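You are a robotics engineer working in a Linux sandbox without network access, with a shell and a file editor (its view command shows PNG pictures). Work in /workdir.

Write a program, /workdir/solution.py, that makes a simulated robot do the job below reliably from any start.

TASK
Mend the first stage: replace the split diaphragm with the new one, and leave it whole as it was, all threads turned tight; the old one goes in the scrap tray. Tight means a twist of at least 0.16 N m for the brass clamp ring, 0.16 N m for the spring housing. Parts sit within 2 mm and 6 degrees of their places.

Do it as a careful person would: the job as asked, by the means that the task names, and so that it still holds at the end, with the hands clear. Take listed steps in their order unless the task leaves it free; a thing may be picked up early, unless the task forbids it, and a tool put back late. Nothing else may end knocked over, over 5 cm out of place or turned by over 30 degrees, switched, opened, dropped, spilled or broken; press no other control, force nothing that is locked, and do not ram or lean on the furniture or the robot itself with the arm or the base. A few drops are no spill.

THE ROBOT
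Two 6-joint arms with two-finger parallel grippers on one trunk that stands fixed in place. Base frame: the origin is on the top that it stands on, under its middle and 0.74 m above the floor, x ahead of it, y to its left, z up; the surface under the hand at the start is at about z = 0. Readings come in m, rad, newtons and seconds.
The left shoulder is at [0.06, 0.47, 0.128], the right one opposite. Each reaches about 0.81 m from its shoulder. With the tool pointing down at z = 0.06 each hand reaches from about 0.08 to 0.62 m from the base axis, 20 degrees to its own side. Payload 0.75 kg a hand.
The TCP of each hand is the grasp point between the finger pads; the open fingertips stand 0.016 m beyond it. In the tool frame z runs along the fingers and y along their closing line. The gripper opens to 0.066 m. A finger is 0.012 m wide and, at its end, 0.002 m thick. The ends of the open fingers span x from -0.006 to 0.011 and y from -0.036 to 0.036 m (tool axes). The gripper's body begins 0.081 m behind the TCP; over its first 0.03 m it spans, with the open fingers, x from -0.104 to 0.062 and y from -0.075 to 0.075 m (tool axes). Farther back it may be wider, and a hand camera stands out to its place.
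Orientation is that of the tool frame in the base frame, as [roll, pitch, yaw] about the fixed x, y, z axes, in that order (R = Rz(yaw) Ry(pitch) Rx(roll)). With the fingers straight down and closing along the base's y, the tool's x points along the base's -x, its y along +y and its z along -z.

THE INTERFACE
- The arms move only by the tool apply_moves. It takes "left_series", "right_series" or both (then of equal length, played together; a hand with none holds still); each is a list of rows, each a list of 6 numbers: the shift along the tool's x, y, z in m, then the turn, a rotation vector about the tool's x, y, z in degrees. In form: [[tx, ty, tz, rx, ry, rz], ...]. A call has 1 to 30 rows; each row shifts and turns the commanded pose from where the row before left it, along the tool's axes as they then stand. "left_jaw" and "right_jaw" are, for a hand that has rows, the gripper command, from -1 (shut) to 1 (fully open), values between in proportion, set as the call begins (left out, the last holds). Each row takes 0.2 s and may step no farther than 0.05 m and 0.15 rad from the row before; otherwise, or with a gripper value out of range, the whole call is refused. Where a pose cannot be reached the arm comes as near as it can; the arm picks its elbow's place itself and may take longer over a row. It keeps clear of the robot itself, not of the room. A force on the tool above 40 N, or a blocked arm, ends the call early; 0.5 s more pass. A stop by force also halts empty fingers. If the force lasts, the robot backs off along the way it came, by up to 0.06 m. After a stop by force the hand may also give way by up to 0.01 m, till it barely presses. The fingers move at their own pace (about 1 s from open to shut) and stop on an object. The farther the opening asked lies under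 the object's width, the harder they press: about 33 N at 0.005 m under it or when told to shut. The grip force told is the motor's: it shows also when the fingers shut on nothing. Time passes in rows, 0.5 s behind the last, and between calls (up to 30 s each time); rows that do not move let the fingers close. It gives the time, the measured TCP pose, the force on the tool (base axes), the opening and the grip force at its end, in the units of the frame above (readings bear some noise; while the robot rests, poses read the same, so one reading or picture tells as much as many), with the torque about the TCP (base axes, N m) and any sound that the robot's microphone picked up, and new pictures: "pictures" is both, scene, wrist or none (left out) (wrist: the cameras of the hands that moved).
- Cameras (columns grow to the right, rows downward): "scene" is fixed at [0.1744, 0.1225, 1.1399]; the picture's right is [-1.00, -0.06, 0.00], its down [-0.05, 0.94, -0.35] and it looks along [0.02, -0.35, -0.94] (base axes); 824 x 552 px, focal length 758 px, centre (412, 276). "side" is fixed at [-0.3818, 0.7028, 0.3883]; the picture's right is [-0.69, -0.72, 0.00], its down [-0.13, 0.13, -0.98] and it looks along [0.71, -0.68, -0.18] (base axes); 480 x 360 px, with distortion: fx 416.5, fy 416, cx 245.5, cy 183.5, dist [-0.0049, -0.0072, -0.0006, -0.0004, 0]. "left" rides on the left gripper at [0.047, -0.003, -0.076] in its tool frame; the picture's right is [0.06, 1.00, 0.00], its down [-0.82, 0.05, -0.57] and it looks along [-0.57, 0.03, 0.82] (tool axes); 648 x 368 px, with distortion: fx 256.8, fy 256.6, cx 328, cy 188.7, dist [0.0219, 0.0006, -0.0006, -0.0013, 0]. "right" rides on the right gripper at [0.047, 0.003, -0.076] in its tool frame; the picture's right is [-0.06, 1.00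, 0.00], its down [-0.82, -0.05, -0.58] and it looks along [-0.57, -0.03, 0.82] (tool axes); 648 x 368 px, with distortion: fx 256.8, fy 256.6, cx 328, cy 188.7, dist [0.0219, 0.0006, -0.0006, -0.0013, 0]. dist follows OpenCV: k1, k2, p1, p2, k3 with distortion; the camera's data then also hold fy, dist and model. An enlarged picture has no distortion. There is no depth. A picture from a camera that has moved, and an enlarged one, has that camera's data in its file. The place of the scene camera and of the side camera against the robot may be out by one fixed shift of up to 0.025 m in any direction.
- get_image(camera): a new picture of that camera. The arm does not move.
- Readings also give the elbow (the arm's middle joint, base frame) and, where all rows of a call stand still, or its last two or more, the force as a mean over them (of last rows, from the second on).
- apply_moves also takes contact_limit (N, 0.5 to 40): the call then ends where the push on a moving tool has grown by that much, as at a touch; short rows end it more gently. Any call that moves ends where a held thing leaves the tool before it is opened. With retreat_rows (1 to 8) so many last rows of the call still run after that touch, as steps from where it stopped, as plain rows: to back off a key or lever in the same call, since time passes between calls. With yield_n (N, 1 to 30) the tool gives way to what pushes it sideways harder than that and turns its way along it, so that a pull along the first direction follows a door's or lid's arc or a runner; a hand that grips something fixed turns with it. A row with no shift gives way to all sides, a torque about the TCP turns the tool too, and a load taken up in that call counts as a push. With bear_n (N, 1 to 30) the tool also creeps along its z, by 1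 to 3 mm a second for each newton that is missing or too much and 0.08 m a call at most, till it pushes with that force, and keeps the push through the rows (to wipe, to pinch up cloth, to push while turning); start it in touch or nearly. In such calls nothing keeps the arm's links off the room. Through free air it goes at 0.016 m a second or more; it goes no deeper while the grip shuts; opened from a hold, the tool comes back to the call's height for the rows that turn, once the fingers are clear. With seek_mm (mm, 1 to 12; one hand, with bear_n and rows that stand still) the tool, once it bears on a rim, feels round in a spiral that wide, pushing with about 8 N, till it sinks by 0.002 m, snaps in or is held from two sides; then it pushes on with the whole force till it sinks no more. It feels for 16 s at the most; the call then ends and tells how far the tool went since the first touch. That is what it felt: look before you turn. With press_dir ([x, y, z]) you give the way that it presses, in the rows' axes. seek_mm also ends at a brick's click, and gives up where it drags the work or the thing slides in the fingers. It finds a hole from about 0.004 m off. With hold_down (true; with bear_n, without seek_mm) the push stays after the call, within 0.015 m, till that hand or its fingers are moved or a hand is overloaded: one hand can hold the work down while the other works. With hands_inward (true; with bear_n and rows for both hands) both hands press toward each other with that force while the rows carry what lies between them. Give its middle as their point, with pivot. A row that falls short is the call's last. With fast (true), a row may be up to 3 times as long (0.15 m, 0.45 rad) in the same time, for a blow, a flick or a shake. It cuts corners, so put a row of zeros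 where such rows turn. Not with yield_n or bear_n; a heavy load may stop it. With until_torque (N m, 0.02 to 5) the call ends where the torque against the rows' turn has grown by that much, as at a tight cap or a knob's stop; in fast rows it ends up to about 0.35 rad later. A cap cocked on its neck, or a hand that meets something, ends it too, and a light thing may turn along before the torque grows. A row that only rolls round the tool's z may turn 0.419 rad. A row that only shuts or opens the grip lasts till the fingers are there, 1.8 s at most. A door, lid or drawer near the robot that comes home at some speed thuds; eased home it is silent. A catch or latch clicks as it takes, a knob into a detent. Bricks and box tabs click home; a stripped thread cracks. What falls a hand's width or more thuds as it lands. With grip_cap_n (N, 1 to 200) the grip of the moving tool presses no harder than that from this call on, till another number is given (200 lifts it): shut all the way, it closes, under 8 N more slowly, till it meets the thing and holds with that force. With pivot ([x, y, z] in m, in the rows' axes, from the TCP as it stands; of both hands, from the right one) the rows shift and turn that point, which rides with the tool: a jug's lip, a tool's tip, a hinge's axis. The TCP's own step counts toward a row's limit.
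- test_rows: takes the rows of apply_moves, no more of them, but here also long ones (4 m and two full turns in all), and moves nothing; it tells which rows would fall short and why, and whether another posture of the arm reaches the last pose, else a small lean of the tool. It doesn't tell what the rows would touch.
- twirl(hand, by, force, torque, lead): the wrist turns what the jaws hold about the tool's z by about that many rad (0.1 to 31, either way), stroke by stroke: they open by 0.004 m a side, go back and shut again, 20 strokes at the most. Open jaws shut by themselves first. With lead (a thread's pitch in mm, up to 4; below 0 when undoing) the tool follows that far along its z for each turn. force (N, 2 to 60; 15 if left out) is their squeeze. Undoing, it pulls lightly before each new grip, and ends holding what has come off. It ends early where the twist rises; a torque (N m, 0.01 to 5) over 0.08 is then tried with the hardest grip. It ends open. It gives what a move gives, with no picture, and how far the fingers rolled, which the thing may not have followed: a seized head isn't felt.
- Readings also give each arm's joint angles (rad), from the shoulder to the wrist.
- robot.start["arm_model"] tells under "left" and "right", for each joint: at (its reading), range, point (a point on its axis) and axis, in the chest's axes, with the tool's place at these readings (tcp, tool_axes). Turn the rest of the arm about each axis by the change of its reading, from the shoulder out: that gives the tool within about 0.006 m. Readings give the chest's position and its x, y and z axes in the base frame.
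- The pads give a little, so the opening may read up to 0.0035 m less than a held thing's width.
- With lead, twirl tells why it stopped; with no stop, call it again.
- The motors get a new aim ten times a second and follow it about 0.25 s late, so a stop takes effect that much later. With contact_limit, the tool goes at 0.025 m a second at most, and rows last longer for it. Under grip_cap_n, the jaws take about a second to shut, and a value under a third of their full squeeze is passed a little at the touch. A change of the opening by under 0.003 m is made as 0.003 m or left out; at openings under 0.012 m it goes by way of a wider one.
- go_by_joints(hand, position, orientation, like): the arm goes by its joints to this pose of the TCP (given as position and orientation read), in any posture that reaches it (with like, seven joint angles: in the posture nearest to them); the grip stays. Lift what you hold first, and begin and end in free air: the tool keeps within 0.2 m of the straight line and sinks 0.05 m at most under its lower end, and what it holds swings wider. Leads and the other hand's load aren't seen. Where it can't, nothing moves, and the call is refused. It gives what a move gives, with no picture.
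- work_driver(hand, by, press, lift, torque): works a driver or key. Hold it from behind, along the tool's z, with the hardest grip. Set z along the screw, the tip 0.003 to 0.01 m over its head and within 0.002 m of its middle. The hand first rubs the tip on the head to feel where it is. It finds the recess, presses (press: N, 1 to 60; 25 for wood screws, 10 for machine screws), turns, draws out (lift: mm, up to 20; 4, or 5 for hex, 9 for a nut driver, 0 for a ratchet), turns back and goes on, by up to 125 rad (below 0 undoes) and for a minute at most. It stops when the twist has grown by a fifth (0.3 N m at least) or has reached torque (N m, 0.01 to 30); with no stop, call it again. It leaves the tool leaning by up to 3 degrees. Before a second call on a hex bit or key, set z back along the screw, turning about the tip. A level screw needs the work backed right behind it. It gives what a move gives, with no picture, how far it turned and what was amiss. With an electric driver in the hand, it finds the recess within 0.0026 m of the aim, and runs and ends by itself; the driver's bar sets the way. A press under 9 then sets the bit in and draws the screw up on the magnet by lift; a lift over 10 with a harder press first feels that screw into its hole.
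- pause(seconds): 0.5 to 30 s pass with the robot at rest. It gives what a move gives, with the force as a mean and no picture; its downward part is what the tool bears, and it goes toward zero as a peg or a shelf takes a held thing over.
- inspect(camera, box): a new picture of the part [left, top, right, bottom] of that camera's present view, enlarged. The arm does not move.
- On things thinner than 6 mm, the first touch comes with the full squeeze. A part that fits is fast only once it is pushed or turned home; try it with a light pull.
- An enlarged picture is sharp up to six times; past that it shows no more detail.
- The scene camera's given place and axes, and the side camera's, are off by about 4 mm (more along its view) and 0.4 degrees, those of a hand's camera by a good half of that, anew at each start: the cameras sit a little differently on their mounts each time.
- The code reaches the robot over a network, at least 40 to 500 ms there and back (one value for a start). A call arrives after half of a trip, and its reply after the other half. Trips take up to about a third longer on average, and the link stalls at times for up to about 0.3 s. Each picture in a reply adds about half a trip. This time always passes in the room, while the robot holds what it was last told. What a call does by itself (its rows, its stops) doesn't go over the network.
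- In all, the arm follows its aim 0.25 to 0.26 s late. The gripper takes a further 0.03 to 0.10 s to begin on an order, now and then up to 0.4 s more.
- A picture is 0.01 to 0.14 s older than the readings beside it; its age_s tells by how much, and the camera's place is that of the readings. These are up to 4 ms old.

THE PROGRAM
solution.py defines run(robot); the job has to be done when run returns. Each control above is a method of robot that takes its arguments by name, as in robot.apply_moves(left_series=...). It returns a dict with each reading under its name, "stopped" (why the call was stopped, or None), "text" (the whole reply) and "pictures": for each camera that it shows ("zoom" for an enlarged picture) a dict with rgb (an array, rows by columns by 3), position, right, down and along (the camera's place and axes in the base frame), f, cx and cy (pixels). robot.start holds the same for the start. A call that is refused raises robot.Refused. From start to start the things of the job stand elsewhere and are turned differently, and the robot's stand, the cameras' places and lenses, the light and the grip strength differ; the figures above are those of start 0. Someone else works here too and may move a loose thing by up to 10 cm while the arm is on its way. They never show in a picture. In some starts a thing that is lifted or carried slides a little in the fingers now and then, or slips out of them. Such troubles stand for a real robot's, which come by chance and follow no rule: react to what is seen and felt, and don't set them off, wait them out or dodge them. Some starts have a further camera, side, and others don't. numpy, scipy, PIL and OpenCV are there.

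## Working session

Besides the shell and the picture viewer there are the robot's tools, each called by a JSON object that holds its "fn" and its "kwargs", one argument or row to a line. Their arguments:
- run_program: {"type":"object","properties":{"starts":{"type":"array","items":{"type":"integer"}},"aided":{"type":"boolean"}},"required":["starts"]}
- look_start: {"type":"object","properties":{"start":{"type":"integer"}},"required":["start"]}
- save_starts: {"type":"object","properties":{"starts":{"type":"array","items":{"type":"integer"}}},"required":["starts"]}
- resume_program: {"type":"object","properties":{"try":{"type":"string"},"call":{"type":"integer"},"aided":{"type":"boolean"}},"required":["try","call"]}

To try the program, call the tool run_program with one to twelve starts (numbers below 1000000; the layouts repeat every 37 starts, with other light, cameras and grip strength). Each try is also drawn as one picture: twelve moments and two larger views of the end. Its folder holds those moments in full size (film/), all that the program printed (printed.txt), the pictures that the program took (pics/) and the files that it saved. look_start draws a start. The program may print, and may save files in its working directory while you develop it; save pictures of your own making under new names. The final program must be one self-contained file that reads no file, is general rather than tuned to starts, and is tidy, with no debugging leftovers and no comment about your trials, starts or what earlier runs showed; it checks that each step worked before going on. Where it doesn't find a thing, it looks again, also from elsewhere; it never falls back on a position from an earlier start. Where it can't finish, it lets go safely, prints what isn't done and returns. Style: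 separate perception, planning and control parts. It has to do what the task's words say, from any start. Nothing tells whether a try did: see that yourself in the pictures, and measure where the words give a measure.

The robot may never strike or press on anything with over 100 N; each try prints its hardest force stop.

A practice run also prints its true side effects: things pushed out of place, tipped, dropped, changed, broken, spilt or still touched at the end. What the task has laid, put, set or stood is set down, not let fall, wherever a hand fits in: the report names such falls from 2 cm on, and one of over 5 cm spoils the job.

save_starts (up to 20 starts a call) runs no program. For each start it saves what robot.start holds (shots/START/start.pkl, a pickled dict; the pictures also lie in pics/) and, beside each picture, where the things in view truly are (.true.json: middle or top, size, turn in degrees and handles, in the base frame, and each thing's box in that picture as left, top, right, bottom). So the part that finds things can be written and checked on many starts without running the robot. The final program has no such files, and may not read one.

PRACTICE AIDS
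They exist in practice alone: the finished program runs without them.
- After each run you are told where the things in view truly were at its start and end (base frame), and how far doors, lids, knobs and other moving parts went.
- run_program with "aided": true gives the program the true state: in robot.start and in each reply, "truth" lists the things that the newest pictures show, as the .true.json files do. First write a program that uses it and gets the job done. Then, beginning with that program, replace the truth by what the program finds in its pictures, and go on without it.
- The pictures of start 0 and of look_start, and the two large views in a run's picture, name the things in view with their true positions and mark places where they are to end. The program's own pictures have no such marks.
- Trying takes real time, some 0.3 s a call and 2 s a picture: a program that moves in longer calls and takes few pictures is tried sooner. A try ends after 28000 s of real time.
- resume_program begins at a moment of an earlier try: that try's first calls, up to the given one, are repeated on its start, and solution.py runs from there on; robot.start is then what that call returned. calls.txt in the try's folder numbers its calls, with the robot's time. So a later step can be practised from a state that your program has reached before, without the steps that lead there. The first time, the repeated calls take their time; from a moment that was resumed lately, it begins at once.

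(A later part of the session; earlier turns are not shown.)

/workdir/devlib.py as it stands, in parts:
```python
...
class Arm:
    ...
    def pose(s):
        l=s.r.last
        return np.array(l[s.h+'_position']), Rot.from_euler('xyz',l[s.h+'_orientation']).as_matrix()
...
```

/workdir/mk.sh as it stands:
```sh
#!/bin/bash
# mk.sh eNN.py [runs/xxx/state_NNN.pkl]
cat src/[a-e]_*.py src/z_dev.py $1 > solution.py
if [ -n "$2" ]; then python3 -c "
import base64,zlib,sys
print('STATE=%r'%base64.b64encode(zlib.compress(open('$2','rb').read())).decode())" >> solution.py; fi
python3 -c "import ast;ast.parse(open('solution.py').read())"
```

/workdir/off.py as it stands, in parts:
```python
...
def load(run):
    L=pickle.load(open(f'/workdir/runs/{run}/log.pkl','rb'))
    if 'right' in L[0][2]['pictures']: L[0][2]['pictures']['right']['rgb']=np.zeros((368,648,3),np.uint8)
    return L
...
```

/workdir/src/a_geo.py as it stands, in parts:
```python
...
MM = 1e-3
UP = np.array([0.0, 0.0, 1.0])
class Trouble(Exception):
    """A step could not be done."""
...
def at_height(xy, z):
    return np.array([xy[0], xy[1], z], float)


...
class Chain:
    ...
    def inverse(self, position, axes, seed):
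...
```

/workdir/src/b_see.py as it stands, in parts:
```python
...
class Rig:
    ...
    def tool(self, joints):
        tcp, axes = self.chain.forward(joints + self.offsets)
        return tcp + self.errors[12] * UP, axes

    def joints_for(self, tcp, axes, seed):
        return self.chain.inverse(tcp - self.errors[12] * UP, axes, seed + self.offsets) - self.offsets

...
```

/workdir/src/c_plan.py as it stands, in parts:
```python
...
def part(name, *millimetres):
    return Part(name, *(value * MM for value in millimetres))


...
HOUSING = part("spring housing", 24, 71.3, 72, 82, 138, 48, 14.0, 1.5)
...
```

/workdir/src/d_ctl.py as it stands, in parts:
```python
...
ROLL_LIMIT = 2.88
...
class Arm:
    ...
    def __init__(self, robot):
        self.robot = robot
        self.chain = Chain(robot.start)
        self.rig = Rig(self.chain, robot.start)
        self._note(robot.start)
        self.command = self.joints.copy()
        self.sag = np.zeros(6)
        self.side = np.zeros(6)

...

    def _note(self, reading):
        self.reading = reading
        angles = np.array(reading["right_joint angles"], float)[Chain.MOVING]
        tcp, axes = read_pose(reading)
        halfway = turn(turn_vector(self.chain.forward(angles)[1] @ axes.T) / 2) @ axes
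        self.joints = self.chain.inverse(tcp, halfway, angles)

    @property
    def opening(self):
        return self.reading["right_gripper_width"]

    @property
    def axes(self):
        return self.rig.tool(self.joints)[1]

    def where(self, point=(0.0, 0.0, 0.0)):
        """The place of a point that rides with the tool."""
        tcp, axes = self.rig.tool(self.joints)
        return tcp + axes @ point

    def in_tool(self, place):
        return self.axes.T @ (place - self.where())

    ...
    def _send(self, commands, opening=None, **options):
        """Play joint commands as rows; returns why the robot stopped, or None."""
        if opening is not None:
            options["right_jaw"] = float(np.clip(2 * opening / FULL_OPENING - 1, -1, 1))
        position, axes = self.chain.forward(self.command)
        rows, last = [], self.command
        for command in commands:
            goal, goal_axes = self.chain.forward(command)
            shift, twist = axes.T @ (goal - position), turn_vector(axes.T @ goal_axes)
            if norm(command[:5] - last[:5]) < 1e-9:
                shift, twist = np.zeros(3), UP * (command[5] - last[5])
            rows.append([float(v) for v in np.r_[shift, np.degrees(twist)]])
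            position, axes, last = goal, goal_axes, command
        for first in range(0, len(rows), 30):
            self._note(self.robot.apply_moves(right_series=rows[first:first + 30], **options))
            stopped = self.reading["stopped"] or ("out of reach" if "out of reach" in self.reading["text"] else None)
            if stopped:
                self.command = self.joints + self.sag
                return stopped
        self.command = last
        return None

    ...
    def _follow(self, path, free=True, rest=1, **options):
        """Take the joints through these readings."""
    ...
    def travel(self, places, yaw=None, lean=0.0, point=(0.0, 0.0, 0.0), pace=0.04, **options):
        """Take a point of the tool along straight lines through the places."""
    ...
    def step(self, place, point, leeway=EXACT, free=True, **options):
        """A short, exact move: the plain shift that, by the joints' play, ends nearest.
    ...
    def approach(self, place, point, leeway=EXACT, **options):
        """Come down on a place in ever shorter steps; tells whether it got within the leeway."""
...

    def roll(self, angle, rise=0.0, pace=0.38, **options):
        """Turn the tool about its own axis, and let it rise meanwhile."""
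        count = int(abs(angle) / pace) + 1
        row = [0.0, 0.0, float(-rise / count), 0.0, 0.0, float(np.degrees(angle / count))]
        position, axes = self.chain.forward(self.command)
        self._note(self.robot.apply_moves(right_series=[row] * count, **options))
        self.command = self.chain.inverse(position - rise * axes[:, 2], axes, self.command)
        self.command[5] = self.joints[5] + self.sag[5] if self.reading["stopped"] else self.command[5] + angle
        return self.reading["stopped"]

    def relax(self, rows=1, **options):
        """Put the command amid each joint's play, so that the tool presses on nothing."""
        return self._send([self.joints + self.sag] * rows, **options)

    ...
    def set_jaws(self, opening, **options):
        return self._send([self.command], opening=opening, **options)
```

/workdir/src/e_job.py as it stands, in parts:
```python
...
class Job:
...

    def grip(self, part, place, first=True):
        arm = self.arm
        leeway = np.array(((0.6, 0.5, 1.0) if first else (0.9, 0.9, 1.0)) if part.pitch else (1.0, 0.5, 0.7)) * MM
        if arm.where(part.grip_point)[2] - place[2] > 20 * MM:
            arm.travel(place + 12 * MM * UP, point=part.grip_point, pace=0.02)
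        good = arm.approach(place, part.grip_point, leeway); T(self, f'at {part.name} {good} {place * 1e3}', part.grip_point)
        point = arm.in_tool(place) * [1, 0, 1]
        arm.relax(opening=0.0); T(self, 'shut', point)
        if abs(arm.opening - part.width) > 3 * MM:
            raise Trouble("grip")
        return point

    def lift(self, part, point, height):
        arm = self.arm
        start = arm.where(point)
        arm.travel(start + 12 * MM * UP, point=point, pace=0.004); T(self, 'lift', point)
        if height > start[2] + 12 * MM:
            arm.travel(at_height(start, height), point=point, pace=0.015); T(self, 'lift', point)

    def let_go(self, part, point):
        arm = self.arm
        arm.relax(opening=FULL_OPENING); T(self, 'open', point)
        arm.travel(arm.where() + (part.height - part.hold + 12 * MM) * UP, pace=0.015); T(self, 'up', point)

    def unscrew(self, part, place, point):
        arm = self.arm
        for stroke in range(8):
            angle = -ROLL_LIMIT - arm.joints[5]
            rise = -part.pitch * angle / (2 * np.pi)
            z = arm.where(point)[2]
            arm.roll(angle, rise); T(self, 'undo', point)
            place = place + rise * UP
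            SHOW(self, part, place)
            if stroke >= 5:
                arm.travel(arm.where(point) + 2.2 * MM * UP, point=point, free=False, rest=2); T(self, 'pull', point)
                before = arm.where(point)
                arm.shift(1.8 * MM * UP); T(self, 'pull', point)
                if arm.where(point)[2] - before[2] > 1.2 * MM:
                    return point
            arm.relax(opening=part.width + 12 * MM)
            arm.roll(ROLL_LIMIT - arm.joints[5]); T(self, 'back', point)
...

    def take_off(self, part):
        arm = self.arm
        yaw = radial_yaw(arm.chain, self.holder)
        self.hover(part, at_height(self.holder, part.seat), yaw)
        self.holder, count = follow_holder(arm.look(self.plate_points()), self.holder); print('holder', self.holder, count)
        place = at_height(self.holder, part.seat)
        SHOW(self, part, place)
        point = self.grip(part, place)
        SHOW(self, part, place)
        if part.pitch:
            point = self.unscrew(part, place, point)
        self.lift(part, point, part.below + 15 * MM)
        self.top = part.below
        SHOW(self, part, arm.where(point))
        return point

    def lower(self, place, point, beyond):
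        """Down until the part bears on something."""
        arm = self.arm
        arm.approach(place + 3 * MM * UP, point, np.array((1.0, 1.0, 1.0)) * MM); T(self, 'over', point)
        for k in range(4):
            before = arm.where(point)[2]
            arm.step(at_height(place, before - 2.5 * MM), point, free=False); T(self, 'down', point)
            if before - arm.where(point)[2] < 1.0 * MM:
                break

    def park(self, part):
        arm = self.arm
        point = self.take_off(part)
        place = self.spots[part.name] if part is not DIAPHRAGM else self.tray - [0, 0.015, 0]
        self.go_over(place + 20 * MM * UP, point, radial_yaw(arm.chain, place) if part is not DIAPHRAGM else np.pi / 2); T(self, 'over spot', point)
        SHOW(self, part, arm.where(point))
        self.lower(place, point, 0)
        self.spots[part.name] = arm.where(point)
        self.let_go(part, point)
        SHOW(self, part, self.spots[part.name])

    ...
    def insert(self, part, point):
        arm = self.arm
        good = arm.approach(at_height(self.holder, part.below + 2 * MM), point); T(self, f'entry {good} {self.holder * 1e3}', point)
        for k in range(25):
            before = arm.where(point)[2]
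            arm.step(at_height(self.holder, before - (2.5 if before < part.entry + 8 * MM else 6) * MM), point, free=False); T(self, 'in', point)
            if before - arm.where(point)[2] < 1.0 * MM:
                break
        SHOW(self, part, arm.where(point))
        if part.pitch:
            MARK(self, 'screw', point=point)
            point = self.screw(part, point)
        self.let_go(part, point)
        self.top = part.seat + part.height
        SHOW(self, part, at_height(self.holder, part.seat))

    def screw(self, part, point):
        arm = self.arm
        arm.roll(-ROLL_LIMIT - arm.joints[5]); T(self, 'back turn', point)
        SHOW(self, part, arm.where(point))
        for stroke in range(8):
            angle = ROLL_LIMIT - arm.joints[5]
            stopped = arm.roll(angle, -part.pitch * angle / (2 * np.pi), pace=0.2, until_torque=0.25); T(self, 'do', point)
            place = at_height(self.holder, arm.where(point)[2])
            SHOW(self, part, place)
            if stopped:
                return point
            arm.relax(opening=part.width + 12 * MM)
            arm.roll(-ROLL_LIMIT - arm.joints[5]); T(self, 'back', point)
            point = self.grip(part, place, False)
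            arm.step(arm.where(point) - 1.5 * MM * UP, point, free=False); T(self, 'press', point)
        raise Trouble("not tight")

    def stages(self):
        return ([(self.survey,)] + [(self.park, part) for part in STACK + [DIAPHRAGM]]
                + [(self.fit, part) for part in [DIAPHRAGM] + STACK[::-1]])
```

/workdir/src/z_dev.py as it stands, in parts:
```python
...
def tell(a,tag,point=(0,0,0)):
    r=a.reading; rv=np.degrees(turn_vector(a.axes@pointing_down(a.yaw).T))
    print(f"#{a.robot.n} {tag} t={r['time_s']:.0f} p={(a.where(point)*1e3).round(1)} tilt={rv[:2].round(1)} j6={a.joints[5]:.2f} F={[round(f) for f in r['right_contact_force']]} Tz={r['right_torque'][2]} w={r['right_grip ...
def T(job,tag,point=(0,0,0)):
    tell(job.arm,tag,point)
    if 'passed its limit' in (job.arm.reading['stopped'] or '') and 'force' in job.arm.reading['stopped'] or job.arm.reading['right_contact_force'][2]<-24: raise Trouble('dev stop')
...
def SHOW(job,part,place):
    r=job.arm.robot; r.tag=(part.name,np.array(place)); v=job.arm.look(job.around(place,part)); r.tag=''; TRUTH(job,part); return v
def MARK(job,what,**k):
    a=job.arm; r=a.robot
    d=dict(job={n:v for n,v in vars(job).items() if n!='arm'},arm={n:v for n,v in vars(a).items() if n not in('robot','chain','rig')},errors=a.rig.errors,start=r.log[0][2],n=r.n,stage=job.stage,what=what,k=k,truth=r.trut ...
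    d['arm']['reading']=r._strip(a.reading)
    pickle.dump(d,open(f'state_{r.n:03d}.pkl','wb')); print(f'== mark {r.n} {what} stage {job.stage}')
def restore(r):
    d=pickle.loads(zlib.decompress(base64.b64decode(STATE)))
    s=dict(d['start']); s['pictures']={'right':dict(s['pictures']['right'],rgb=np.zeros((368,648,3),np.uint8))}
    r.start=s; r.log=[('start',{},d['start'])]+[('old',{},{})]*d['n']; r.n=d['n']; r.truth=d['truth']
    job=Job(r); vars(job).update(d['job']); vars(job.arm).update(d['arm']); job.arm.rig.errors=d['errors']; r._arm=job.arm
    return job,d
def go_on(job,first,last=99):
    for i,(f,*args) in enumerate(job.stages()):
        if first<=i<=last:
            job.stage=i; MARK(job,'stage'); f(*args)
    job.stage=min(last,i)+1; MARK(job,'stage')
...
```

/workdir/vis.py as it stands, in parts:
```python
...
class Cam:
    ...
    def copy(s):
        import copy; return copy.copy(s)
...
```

```bash
cd /workdir && python3 - <<'E'
import pickle,glob,numpy as np
np.set_printoptions(precision=1,suppress=True)
for f in sorted(glob.glob('runs/016_*/state_*.pkl')): print(f,pickle.load(open(f,'rb'))['arm']['sag']*1e3)
s=open('src/d_ctl.py').read()
s=s.replace("                self.command = self.joints + self.sag\n                return stopped","                self.command = self.joints.copy()\n                return stopped")
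s=s.replace("""        self.command = self.chain.inverse(position - rise * axes[:, 2], axes, self.command)
        self.command[5] = self.joints[5] + self.sag[5] if self.reading["stopped"] else self.command[5] + angle
""","""        self.command = self.chain.inverse(position - rise * axes[:, 2], axes, self.command)
        self.command[5] += angle
        if self.reading["stopped"]:
            self.command = self.joints.copy()
""")
s=s.replace('''    def roll(self, angle''','''    def press(self, place, point, stride=2 * MM):
        """Go down along the upright through a place until the tool bears on something.

        Returns False if it has passed the place's height without that.
        """
        level, reach = self.push, stride
        while self.where(point)[2] > place[2]:
            before = self.where(point)[2]
            if self.step(at_height(place, before - reach), point, free=False):
                raise Trouble("the hand was stopped while it went down")
            sunk = before - self.where(point)[2]
            if sunk > 0.7 * reach:
                level, reach = self.push, stride
            elif self.push - level > 9 or sunk < 0.6 * MM and (self.push - level > 4 or reach > 4 * MM):
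                return True
            elif sunk < 0.6 * MM:
                reach += 1.2 * MM
            T_(self, 'press', point)
        return False

    def lift(self, height, pace=0.015, **options):
        """Straight up, with the tool turned as it is."""
        tcp, axes = self.rig.tool(self.joints)
        count = int(abs(height) / pace) + 1
        path = [self.rig.joints_for(tcp + height * (k + 1) / count * UP, axes, self.joints) for k in range(count)]
        return self._follow(path, **options)

    def roll(self, angle''')
s=s.replace('''    @property
    def axes(self):''','''    @property
    def push(self):
        """The upward force on the tool, with the joints' friction in it."""
        return self.reading["right_contact_force"][2]

    @property
    def axes(self):''')
open('src/d_ctl.py','w').write(s)
s=open('src/z_dev.py').read()
s=s.replace("NAMES={","def T_(arm,tag,point): tell(arm,tag,point)\nNAMES={")
open('src/z_dev.py','w').write(s)
s=open('src/e_job.py').read()
a=s.index("    def grip(self"); b=s.index("    def take_off")
s=s[:a]+'''    def grip(self, part, place, first=True):
        arm = self.arm
        leeway = np.array(((0.6, 0.5, 1.0) if first else (0.8, 1.2, 1.2)) if part.pitch else (1.0, 0.5, 0.7)) * MM
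        if arm.where(part.grip_point)[2] - place[2] > 14 * MM:
            arm.travel(place + 8 * MM * UP, point=part.grip_point, pace=0.02, opening=part.width + 14 * MM)
        good = arm.approach(place, part.grip_point, leeway); T(self, f'at {part.name} {good} {place * 1e3}', part.grip_point)
        point = arm.in_tool(place) * [1, 0, 1]
        if part.pitch:
            arm.relax(opening=0.0)
        if not part.pitch or arm.reading["right_grasp_force"] < 10:
            arm.set_jaws(0.0)
        T(self, 'shut', point)
        if abs(arm.opening - part.width) > 3 * MM:
            raise Trouble("grip")
        return point

    def lift(self, part, point, height):
        arm = self.arm
        start = arm.where(point)
        arm.lift(12 * MM, pace=0.004); T(self, 'lift', point)
        if height > start[2] + 12 * MM:
            arm.travel(at_height(start, height), point=point, pace=0.015); T(self, 'lift', point)

    def let_go(self, part, point):
        arm = self.arm
        arm.relax(); T(self, 'relax', point)
        arm.set_jaws(part.width + 14 * MM); T(self, 'open', point)
        arm.lift(part.height - part.hold + 12 * MM); T(self, 'up', point)

    def regrip(self, part, point, roll):
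        arm = self.arm
        place = arm.where(point)
        arm.relax(opening=part.width + 12 * MM)
        arm.roll(roll - arm.joints[5]); T(self, 'back', point)
        return self.grip(part, place, False)

    def unscrew(self, part, place, point):
        arm = self.arm
        arm.roll(-0.3, pace=0.06); T(self, 'loosen', point)
        for stroke in range(8):
            angle = -ROLL_LIMIT - arm.joints[5]
            stopped = arm.roll(angle, -part.pitch * angle / (2 * np.pi), until_torque=0.3); T(self, 'undo', point)
            SHOW(self, part, arm.where(point))
            if stroke >= (4 if part is HOUSING else 2):
                before = arm.where(point)[2]
                arm.lift(3 * MM, free=False, rest=2); T(self, 'pull', point)
                if arm.where(point)[2] - before > 2.4 * MM:
                    return point
                arm.lift(before - arm.where(point)[2], free=False); T(self, 'unpull', point)
            point = self.regrip(part, point, ROLL_LIMIT)
        raise Trouble("not off")

'''+s[b:]
a=s.index("    def lower(self"); b=s.index("    def park(")
s=s[:a]+s[b:]
s=s.replace("        self.lower(place, point, 0)\n","        arm.travel(place + 4 * MM * UP, point=point, pace=0.01); T(self, 'over', point)\n        arm.press(arm.where(point) - 10 * MM * UP, point); T(self, 'down', point)\n")
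a=s.index("        for k in range(25):"); b=s.index("        SHOW(self, part, arm.where(point))\n        if part.pitch:\n            MARK")
s=s[:a]+'''        if part.below > part.entry + 10 * MM:
            arm.approach(at_height(self.holder, part.entry + 2 * MM), point); T(self, 'entry', point)
        arm.press(at_height(self.holder, part.seat - 3 * MM), point); T(self, 'in', point)
'''+s[b:]
a=s.index("    def screw(self"); b=s.index("    def stages(")
s=s[:a]+'''    def screw(self, part, point):
        arm = self.arm
        for stroke in range(8):
            angle = ROLL_LIMIT - arm.joints[5]
            stopped = arm.roll(angle, -part.pitch * angle / (2 * np.pi), pace=0.2, until_torque=0.25); T(self, 'do', point)
            SHOW(self, part, arm.where(point))
            if stopped:
                return point
            point = self.regrip(part, point, -ROLL_LIMIT)
        raise Trouble("not tight")

'''+s[b:]
open('src/e_job.py','w').write(s)
E
cat > e22.py <<'E'
def main(r):
    job,d=restore(r); go_on(job,d['stage'])
E
./mk.sh e22.py runs/016_start0/state_107.pkl
```

```text
runs/016_start0/state_000.pkl [0. 0. 0. 0. 0. 0.]
runs/016_start0/state_017.pkl [-0.3 -7.7 -7.8  6.7 -2.5 -0.6]
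runs/016_start0/state_083.pkl [  0.4 -18.8   2.7   8.6 -11.7   1.2]
runs/016_start0/state_107.pkl [ 0.1  2.8  0.1 14.2 -7.8 -8.3]
runs/016_start1/state_000.pkl [0. 0. 0. 0. 0. 0.]
runs/016_start1/state_017.pkl [-1.4 -8.4  2.7  7.6  0.1 -4.2]
runs/016_start2/state_000.pkl [0. 0. 0. 0. 0. 0.]
runs/016_start2/state_017.pkl [ 4.  -6.5  0.8  6.1 -1.4  2.6]
runs/016_start2/state_089.pkl [ 14.3 -33.8  -9.2  12.9 -14.   -5.5]
```

{"fn": "resume_program", "kwargs": {
  "try": "016_start0",
  "call": 107,
  "aided": true
}}

```text
start 0: the program ran to its end; ended at 553 s after 334 calls; force stops 0; side effects: none; picture: runs/020_start0/film.png
truly, at the start (base frame, m): first stage body middle [0.273, -0.318, 0.045], turned -115.0 degrees; new diaphragm middle [0.281, -0.492, 0.023], turned -112.0 degrees; spring housing middle [0.273, -0.318, 0.108], turned -115.0 degrees; reducer scrap top [0.303, -0.118, 0.004], turned -102.0 degrees; orange towel middle [0.248, 0.31, 0.019], its own corners [[0.218, 0.262, 0.003], [0.162, 0.346, 0.003], [0.197, 0.359, 0.04], [0.371, 0.225, 0.003]], 36% lying open; first stage leaflet middle [0.485, -0.27, 0.133], turned -87.0 degrees; new part board middle [0.278, -0.49, 0.009], turned -112.0 degrees
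truly, at the end (base frame, m): first stage body middle [0.273, -0.32, 0.045], turned -117.0 degrees; new diaphragm middle [0.273, -0.321, 0.091], turned 6.0 degrees; spring housing middle [0.273, -0.32, 0.108], turned 90.0 degrees; split diaphragm middle [0.307, -0.137, 0.01], turned -62.0 degrees; reducer scrap top [0.305, -0.116, 0.004], turned -102.0 degrees; first stage leaflet middle [0.485, -0.27, 0.133], turned -87.0 degrees; new part board middle [0.276, -0.49, 0.009], turned -112.0 degrees; scrap tray middle [0.305, -0.116, 0.011], turned -102.0 degrees; orange towel middle [0.248, 0.31, 0.019], its own corners [[0.218, 0.262, 0.003], [0.162, 0.346, 0.003], [0.197, 0.359, 0.04], [0.371, 0.225, 0.003]], 36% lying open
```

```bash
cd /workdir; cat > o.sh <<'E'
#!/bin/bash
d=${D:-$(ls -td runs/*/ | head -1)}; echo $d; grep -v "^  File\|^    " $d/out.txt | sed 's/stopped in row/STOP row/; s/(right hand)//; s/; the commanded pose.*//' | cut -c1-${W:-165}
E
chmod +x o.sh; ./o.sh | head -120
```

```text
runs/020_start0/
== mark 107 stage stage 3
#109 hover spring pad t=146 p=[ 274.3 -312.   122.9] tilt=[-0.   0.6] j6=0.01 F=[2, 2, 5] Tz=-0.04 w=66.1 g=0  
holder [ 0.273 -0.313  1.154] 80
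  #111 truth black [273, -318, 94] yaw -115 tilt 0 ; first [273, -318, 0] yaw -115 tilt 0
#115 at spring pad True [ 273.02  -313.002   94.   ] t=151 p=[ 273.4 -312.7   94.3] tilt=[-0.1  0.2] j6=0.02 F=[1, 1, 4] Tz=-0.01 w=23.5 g=0  
#116 shut t=152 p=[ 272.8 -313.1   93.8] tilt=[-0.1  0.3] j6=0.02 F=[0, 0, 4] Tz=-0.02 w=8.4 g=34  
  #117 truth black [273, -318, 94] yaw -115 tilt 0 ; first [273, -318, 0] yaw -115 tilt 0
#118 lift t=154 p=[ 273.1 -313.2  106.3] tilt=[-0.1 -0. ] j6=0.02 F=[0, -1, -8] Tz=-0.02 w=8.4 g=33  
#119 lift t=154 p=[ 272.2 -312.5  116. ] tilt=[ 0.3 -0.1] j6=0.02 F=[1, 1, -6] Tz=0.0 w=8.4 g=33  
  #120 truth black [272, -318, 116] yaw -115 tilt 1 ; first [273, -318, 0] yaw -115 tilt 0
#121 over spot t=158 p=[ 150.3 -182.2   17.7] tilt=[-0.9 -0.2] j6=0.04 F=[1, 3, 4] Tz=0.02 w=8.4 g=34  
  #122 truth black [152, -186, 17] yaw -79 tilt 1 ; first [273, -318, 0] yaw -115 tilt 0
#123 over t=159 p=[ 151.3 -181.2    2.7] tilt=[-0.1 -0.3] j6=0.03 F=[0, 2, 5] Tz=0.04 w=8.4 g=33  
#124 press t=160 p=[ 150.9 -181.4    1.1] tilt=[-0.1 -0.3] j6=0.03 F=[0, 2, 5] Tz=-0.03 w=8.4 g=33  
#125 press t=161 p=[ 151.1 -181.2   -0.1] tilt=[-0.2 -0.2] j6=0.03 F=[0, -1, 13] Tz=0.01 w=8.4 g=33  
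#126 down t=162 p=[ 151.1 -181.1   -0.1] tilt=[-0.1 -0.2] j6=0.03 F=[-2, -5, 10] Tz=0.02 w=8.4 g=33  
#127 relax t=163 p=[ 150.2 -181.1   -0.1] tilt=[-0.2 -0. ] j6=0.03 F=[-1, -2, -2] Tz=0.0 w=8.4 g=33  
#128 open t=164 p=[ 150.3 -181.4    0.1] tilt=[-0.3  0. ] j6=0.03 F=[0, -2, -3] Tz=-0.02 w=24.4 g=0  
#129 up t=165 p=[ 149.3 -181.    20.5] tilt=[-0.2  0.3] j6=0.03 F=[1, -1, -6] Tz=0.01 w=24.4 g=0  
  #130 truth black [152, -185, 0] yaw -80 tilt 0 ; first [273, -318, 0] yaw -115 tilt 0
== mark 130 stage stage 4
#132 hover clamp ring t=169 p=[ 273.9 -312.1  113.7] tilt=[0.2 0.1] j6=0.02 F=[1, 2, 4] Tz=-0.02 w=66.1 g=0  
holder [ 0.273 -0.313  1.155] 76
  #134 truth brass [273, -318, 82] yaw -115 tilt 0 ; first [273, -318, 0] yaw -115 tilt 0
#138 at clamp ring True [ 273.153 -312.812   82.   ] t=174 p=[ 273.5 -313.    82.4] tilt=[0.1 0.2] j6=0.02 F=[1, 1, 6] Tz=-0.07 w=51.9 g=0  
#139 shut t=175 p=[ 273.2 -312.9   81.5] tilt=[0.1 0.1] j6=0.02 F=[2, 1, 1] Tz=-0.01 w=38.3 g=33  
  #140 truth brass [273, -318, 82] yaw -115 tilt 0 ; first [273, -318, 0] yaw -115 tilt 0
#141 loosen t=177 p=[ 273.3 -312.9   81.5] tilt=[0.1 0.2] j6=-0.25 F=[3, 3, 0] Tz=-0.29 w=37.7 g=33  
#142 undo t=179 p=[ 273.5 -312.5   82.1] tilt=[-0.2  0.4] j6=-2.89 F=[0, 1, 0] Tz=-0.07 w=37.7 g=33  
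  #143 truth brass [273, -318, 83] yaw 46 tilt 0 ; first [273, -318, 0] yaw -115 tilt 0
#145 back t=184 p=[ 273.  -311.9   82.5] tilt=[-0.1  0.4] j6=2.87 F=[4, 3, 0] Tz=0.03 w=49.6 g=0  
#145 at clamp ring True [ 273.259 -312.443   82.028] t=184 p=[ 272.9 -312.    82.9] tilt=[-0.1  0.4] j6=2.87 F=[4, 3, 0] Tz=0.03 w=49.6 g=0  
#146 shut t=185 p=[ 273.2 -312.6   82. ] tilt=[-0.3  0.2] j6=2.87 F=[3, 1, 2] Tz=-0.06 w=38.0 g=33  
#147 undo t=189 p=[ 273.1 -312.6   83.3] tilt=[-0.3  0.1] j6=-2.87 F=[2, 0, 0] Tz=-0.02 w=38.0 g=32  
  #148 truth brass [273, -318, 84] yaw 15 tilt 0 ; first [273, -318, 0] yaw -115 tilt 0
#150 back t=193 p=[ 273.5 -312.    83.5] tilt=[-0.2 -0.2] j6=2.87 F=[2, 1, -1] Tz=0.04 w=50.2 g=0  
#151 at clamp ring True [ 273.493 -312.432   82.886] t=195 p=[ 273.3 -312.3   82.3] tilt=[-0.2 -0.2] j6=2.87 F=[6, 5, 3] Tz=0.02 w=50.2 g=0  
#152 shut t=196 p=[ 273.4 -312.5   82.9] tilt=[-0.2 -0.3] j6=2.88 F=[1, 0, 0] Tz=0.0 w=38.3 g=33  
#153 undo t=200 p=[ 273.6 -312.6   84.3] tilt=[-0.2 -0.4] j6=-2.86 F=[0, -2, -5] Tz=-0.04 w=38.0 g=33  
  #154 truth brass [273, -318, 86] yaw -16 tilt 0 ; first [273, -318, 0] yaw -115 tilt 0
#155 pull t=201 p=[ 273.3 -312.8   84.6] tilt=[-0.3 -0.2] j6=-2.88 F=[6, 6, -18] Tz=0.04 w=38.0 g=33  
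#156 unpull t=202 p=[ 273.3 -312.8   84.6] tilt=[-0.3 -0.3] j6=-2.88 F=[10, 6, -5] Tz=0.0 w=38.0 g=33  
#158 back t=207 p=[ 272.6 -312.7   87.4] tilt=[-0.1 -0.6] j6=2.87 F=[-1, 0, 0] Tz=-0.03 w=50.2 g=0  
#159 at clamp ring True [ 273.296 -312.796   84.565] t=208 p=[ 273.3 -312.5   84.8] tilt=[ 0.  -0.9] j6=2.88 F=[3, 3, 3] Tz=-0.04 w=50.2 g=0  
#160 shut t=209 p=[ 273.3 -312.6   84.5] tilt=[ 0.1 -1. ] j6=2.88 F=[2, 1, -1] Tz=-0.02 w=37.7 g=33  
#161 undo t=213 p=[ 273.1 -312.8   85.6] tilt=[ 0.1 -1.1] j6=-2.86 F=[4, 1, -4] Tz=0.0 w=37.7 g=33  
  #162 truth brass [272, -318, 87] yaw -46 tilt 1 ; first [272, -318, 0] yaw -115 tilt 0
#163 pull t=214 p=[ 272.5 -312.8   91.5] tilt=[ 0.4 -1.6] j6=-2.88 F=[-2, 0, -8] Tz=0.03 w=37.7 g=33  
#164 lift t=216 p=[ 271.7 -313.8  105.1] tilt=[ 0.5 -1.9] j6=-2.88 F=[0, -1, -8] Tz=-0.02 w=37.7 g=33  
#165 lift t=217 p=[ 272.7 -312.3  112.1] tilt=[0. 0.] j6=-2.90 F=[-7, -4, -4] Tz=0.0 w=37.7 g=33  
  #166 truth brass [272, -318, 113] yaw -45 tilt 1 ; first [272, -318, 0] yaw -115 tilt 0
#168 over spot t=222 p=[ 170.9 -141.6   16.5] tilt=[-1.   0.2] j6=0.04 F=[2, 3, 4] Tz=-0.06 w=37.7 g=33  
  #169 truth brass [173, -146, 17] yaw -178 tilt 1 ; first [272, -318, 0] yaw -115 tilt 0
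#170 over t=224 p=[ 170.3 -141.7    2.2] tilt=[-0.1 -0.2] j6=0.04 F=[2, 3, 3] Tz=-0.01 w=37.7 g=33  
#171 press t=224 p=[ 169.9 -140.8    1.3] tilt=[ 0.1 -0.1] j6=0.04 F=[1, 2, 4] Tz=0.0 w=37.7 g=33  
#172 press t=226 p=[ 170.2 -141.8   -0.6] tilt=[-0.1 -0. ] j6=0.03 F=[-1, 0, 4] Tz=-0.01 w=37.7 g=33  
#173 press t=226 p=[ 170.6 -142.    -1.3] tilt=[-0.2 -0. ] j6=0.03 F=[-2, -2, 7] Tz=-0.04 w=37.7 g=33  
#174 down t=227 p=[ 170.8 -141.9   -1.3] tilt=[-0.1 -0. ] j6=0.03 F=[0, -3, 8] Tz=-0.06 w=37.7 g=33  
#175 relax t=228 p=[ 170.8 -141.8   -1.4] tilt=[-0.1 -0. ] j6=0.03 F=[-1, 2, -3] Tz=0.02 w=37.7 g=33  
#176 open t=229 p=[ 170.9 -141.7   -1.3] tilt=[-0.1 -0. ] j6=0.03 F=[0, 3, -2] Tz=0.0 w=51.6 g=0  
#177 up t=231 p=[ 170.4 -141.9   26.8] tilt=[0.2 0.1] j6=0.03 F=[0, -2, -7] Tz=0.0 w=51.6 g=0  
  #178 truth brass [173, -146, 0] yaw -178 tilt 0 ; first [272, -318, 0] yaw -115 tilt 0
== mark 178 stage stage 5
#180 hover thrust ring t=235 p=[ 272.7 -311.6  109.1] tilt=[ 0.4 -0.2] j6=0.02 F=[0, 2, 6] Tz=-0.09 w=65.8 g=0  
holder [ 0.273 -0.313  1.155] 70
  #182 truth white [272, -318, 88] yaw -115 tilt 0 ; first [272, -318, 0] yaw -115 tilt 0
#186 at thrust ring True [ 273.123 -312.819   88.   ] t=239 p=[ 273.  -312.9   87.8] tilt=[-0.3  0.4] j6=0.02 F=[-2, -4, 1] Tz=-0.02 w=38.6 g=0  
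#187 shut t=241 p=[ 273.3 -312.6   88.1] tilt=[-0.3  0.4] j6=0.02 F=[-4, -4, 0] Tz=-0.01 w=24.1 g=33  
  #188 truth white [273, -318, 88] yaw -115 tilt 0 ; first [272, -318, 0] yaw -115 tilt 0
#189 lift t=242 p=[ 273.5 -311.9  103. ] tilt=[-0.2  0.1] j6=0.02 F=[0, -1, -7] Tz=-0.01 w=24.1 g=33  
#190 lift t=243 p=[ 273.  -311.7  112.2] tilt=[0.1 0.1] j6=0.02 F=[-1, 0, -7] Tz=0.0 w=24.1 g=33  
  #191 truth white [272, -317, 113] yaw -115 tilt 1 ; first [272, -318, 0] yaw -115 tilt 0
#193 over spot t=247 p=[ 130.3 -222.9   17.4] tilt=[-0.7 -0.4] j6=0.04 F=[0, 2, 5] Tz=0.02 w=24.1 g=32  
  #194 truth white [131, -227, 17] yaw -77 tilt 1 ; first [272, -318, 0] yaw -115 tilt 0
#195 over t=249 p=[ 131.2 -219.8    4.2] tilt=[-0.4 -0. ] j6=0.03 F=[0, 3, 4] Tz=0.02 w=24.1 g=33  
#196 press t=250 p=[ 131.4 -219.3    2.6] tilt=[-0.4 -0. ] j6=0.03 F=[1, 2, 4] Tz=0.0 w=24.1 g=32  
#197 press t=251 p=[ 131.1 -220.1    0.2] tilt=[-0.4 -0. ] j6=0.03 F=[1, 3, 4] Tz=0.01 w=24.1 g=33  
#198 down t=252 p=[ 131.1 -219.6   -0.1] tilt=[-0.1 -0. ] j6=0.03 F=[0, 1, 16] Tz=0.02 w=24.1 g=32  
#199 relax t=253 p=[ 131.1 -219.5   -0.2] tilt=[-0.1  0.1] j6=0.02 F=[0, 2, -2] Tz=0.04 w=24.1 g=33  
#200 open t=254 p=[ 131.7 -219.3   -0.1] tilt=[-0.  -0.1] j6=0.02 F=[1, 4, -2] Tz=-0.02 w=39.1 g=0  
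#201 up t=255 p=[ 130.7 -218.5   17.4] tilt=[0.2 0.2] j6=0.01 F=[-1, -1, -6] Tz=0.04 w=39.1 g=0  
  #202 truth white [132, -223, 0] yaw -77 tilt 0 ; first [272, -318, 0] yaw -115 tilt 0
== mark 202 stage stage 6
#204 hover diaphragm t=259 p=[ 273.8 -311.3  109.2] tilt=[0.3 0.1] j6=0.02 F=[1, 2, 5] Tz=-0.02 w=66.1 g=0  
holder [ 0.273 -0.313  1.155] 70
  #206 truth split [272, -318, 85] yaw -115 tilt 0 ; new [281, -492, 17] yaw -112 tilt 0 ; first [272, -318, 0] yaw -115 tilt 0
#211 at diaphragm True [ 273.094 -312.995   85.   ] t=265 p=[ 272.3 -313.    84.8] tilt=[ 0.1 -0. ] j6=0.03 F=[0, 0, 5] Tz=0.01 w=22.3 g=0  
#212 shut t=266 p=[ 272.7 -312.6   84.6] tilt=[-0.   0.1] j6=0.03 F=[0, -1, 4] Tz=0.0 w=7.2 g=33  
  #213 truth split [272, -318, 85] yaw -115 tilt 0 ; new [281, -492, 17] yaw -112 tilt 0 ; first [272, -318, 0] yaw -115 tilt 0
#214 lift t=268 p=[ 271.9 -312.1   99.1] tilt=[-0.1 -0.2] j6=0.04 F=[0, -1, -6] Tz=0.05 w=7.2 g=33  
#215 lift t=269 p=[ 272.3 -312.   105.1] tilt=[ 0.2 -0. ] j6=0.02 F=[0, 1, -7] Tz=0.02 w=7.2 g=33  
  #216 truth split [272, -317, 106] yaw -114 tilt 0 ; new [281, -492, 17] yaw -112 tilt 0 ; first [272, -318, 0] yaw -115 tilt 0
#217 over spot t=272 p=[ 304.1 -135.    18.1] tilt=[-0.9 -0. ] j6=-0.58 F=[1, 3, 4] Tz=0.06 w=7.2 g=33  
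  #218 truth split [306, -141, 19] yaw -62 tilt 1 ; new [281, -492, 17] yaw -112 tilt 0 ; first [272, -318, 0] yaw -115 tilt 0
#219 over t=274 p=[ 303.4 -132.5    8.5] tilt=[-0.1  0.3] j6=-0.59 F=[1, 3, 4] Tz=0.02 w=7.2 g=33  
#220 press t=275 p=[ 303.1 -133.3    6.7] tilt=[-0.   0.3] j6=-0.59 F=[2, 2, 4] Tz=0.04 w=7.2 g=33  
#221 press t=276 p=[ 302.9 -133.6    4.7] tilt=[-0.1  0.3] j6=-0.59 F=[2, 4, 4] Tz=0.02 w=7.2 g=33  
#222 press t=277 p=[ 302.7 -134.1    3.1] tilt=[0.  0.2] j6=-0.59 F=[2, 3, 8] Tz=0.01 w=7.2 g=33  
#223 press t=278 p=[ 303.2 -133.2    3.2] tilt=[-0.2  0.5] j6=-0.59 F=[-6, -9, 3] Tz=0.02 w=7.2 g=33  
#224 press t=279 p=[ 304.2 -131.6    3.1] tilt=[-0.1  0.4] j6=-0.59 F=[-7, -10, 4] Tz=0.0 w=7.2 g=33  
#225 down t=280 p=[ 304.2 -131.4    3.1] tilt=[-0.1  0.4] j6=-0.59 F=[-2, -5, 7] Tz=0.02 w=7.2 g=33  
#226 relax t=281 p=[ 304.4 -131.4    2.9] tilt=[-0.1  0.3] j6=-0.59 F=[2, 4, 2] Tz=-0.01 w=7.2 g=33  
#227 open t=283 p=[ 304.3 -131.2    3.1] tilt=[-0.1  0.3] j6=-0.59 F=[-1, -2, -1] Tz=0.02 w=22.3 g=0  
#228 up t=284 p=[ 303.  -132.9   18.1] tilt=[-0.3  0.4] j6=-0.59 F=[-2, -1, -6] Tz=0.06 w=22.3 g=0  
  #229 truth split [307, -137, 4] yaw -62 tilt 0 ; new [281, -492, 17] yaw -112 tilt 0 ; first [272, -318, 0] yaw -115 tilt 0
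== mark 229 stage stage 7
#231 hover diaphragm t=291 p=[ 281.6 -488.8   45. ] tilt=[ 0.7 -1.1] j6=1.48 F=[1, -1, 6] Tz=0.0 w=65.5 g=0  
  #232 truth new [281, -492, 17] yaw -112 tilt 0 ; first [272, -318, 0] yaw -115 tilt 0
#236 at diaphragm True [ 281.  -492.    16.7] t=295 p=[ 281.  -492.3   16.1] tilt=[ 0.2 -0.1] j6=1.48 F=[2, 1, 6] Tz=-0.02 w=22.0 g=0  
#237 shut t=296 p=[ 280.5 -492.    15.6] tilt=[0.2 0.2] j6=1.48 F=[2, 0, 6] Tz=0.02 w=7.5 g=33  
  #238 truth new [278, -492, 17] yaw -113 tilt 0 ; first [272, -318, 0] yaw -115 tilt 0
#239 lift t=298 p=[ 280.6 -492.2   29. ] tilt=[0.1 0.1] j6=1.49 F=[-1, 1, -8] Tz=0.03 w=7.5 g=33  
#241 over stack t=303 p=[ 273.8 -313.1  109.2] tilt=[-0.7  0.3] j6=0.03 F=[-6, -6, -3] Tz=-0.03 w=7.5 g=33  
holder [ 0.273 -0.313  1.154] 57
  #243 truth new [269, -321, 111] yaw 14 tilt 0 ; first [272, -318, 0] yaw -115 tilt 0
== mark 244 insert stage 7
#251 entry False [ 272.87  -313.021 1153.89 ] t=312 p=[ 272.5 -313.9   90.1] tilt=[-0.3 -0.4] j6=0.04 F=[2, 1, 6] Tz=0.0 w=7.5 g=33  
#252 press t=313 p=[ 272.8 -313.1   89. ] tilt=[-0.3 -0.4] j6=0.04 F=[1, -1, 4] Tz=-0.01 w=7.5 g=33  
#253 in t=314 p=[ 272.9 -313.    88.6] tilt=[-0.3 -0.4] j6=0.04 F=[2, 0, 16] Tz=-0.01 w=7.8 g=33  
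```

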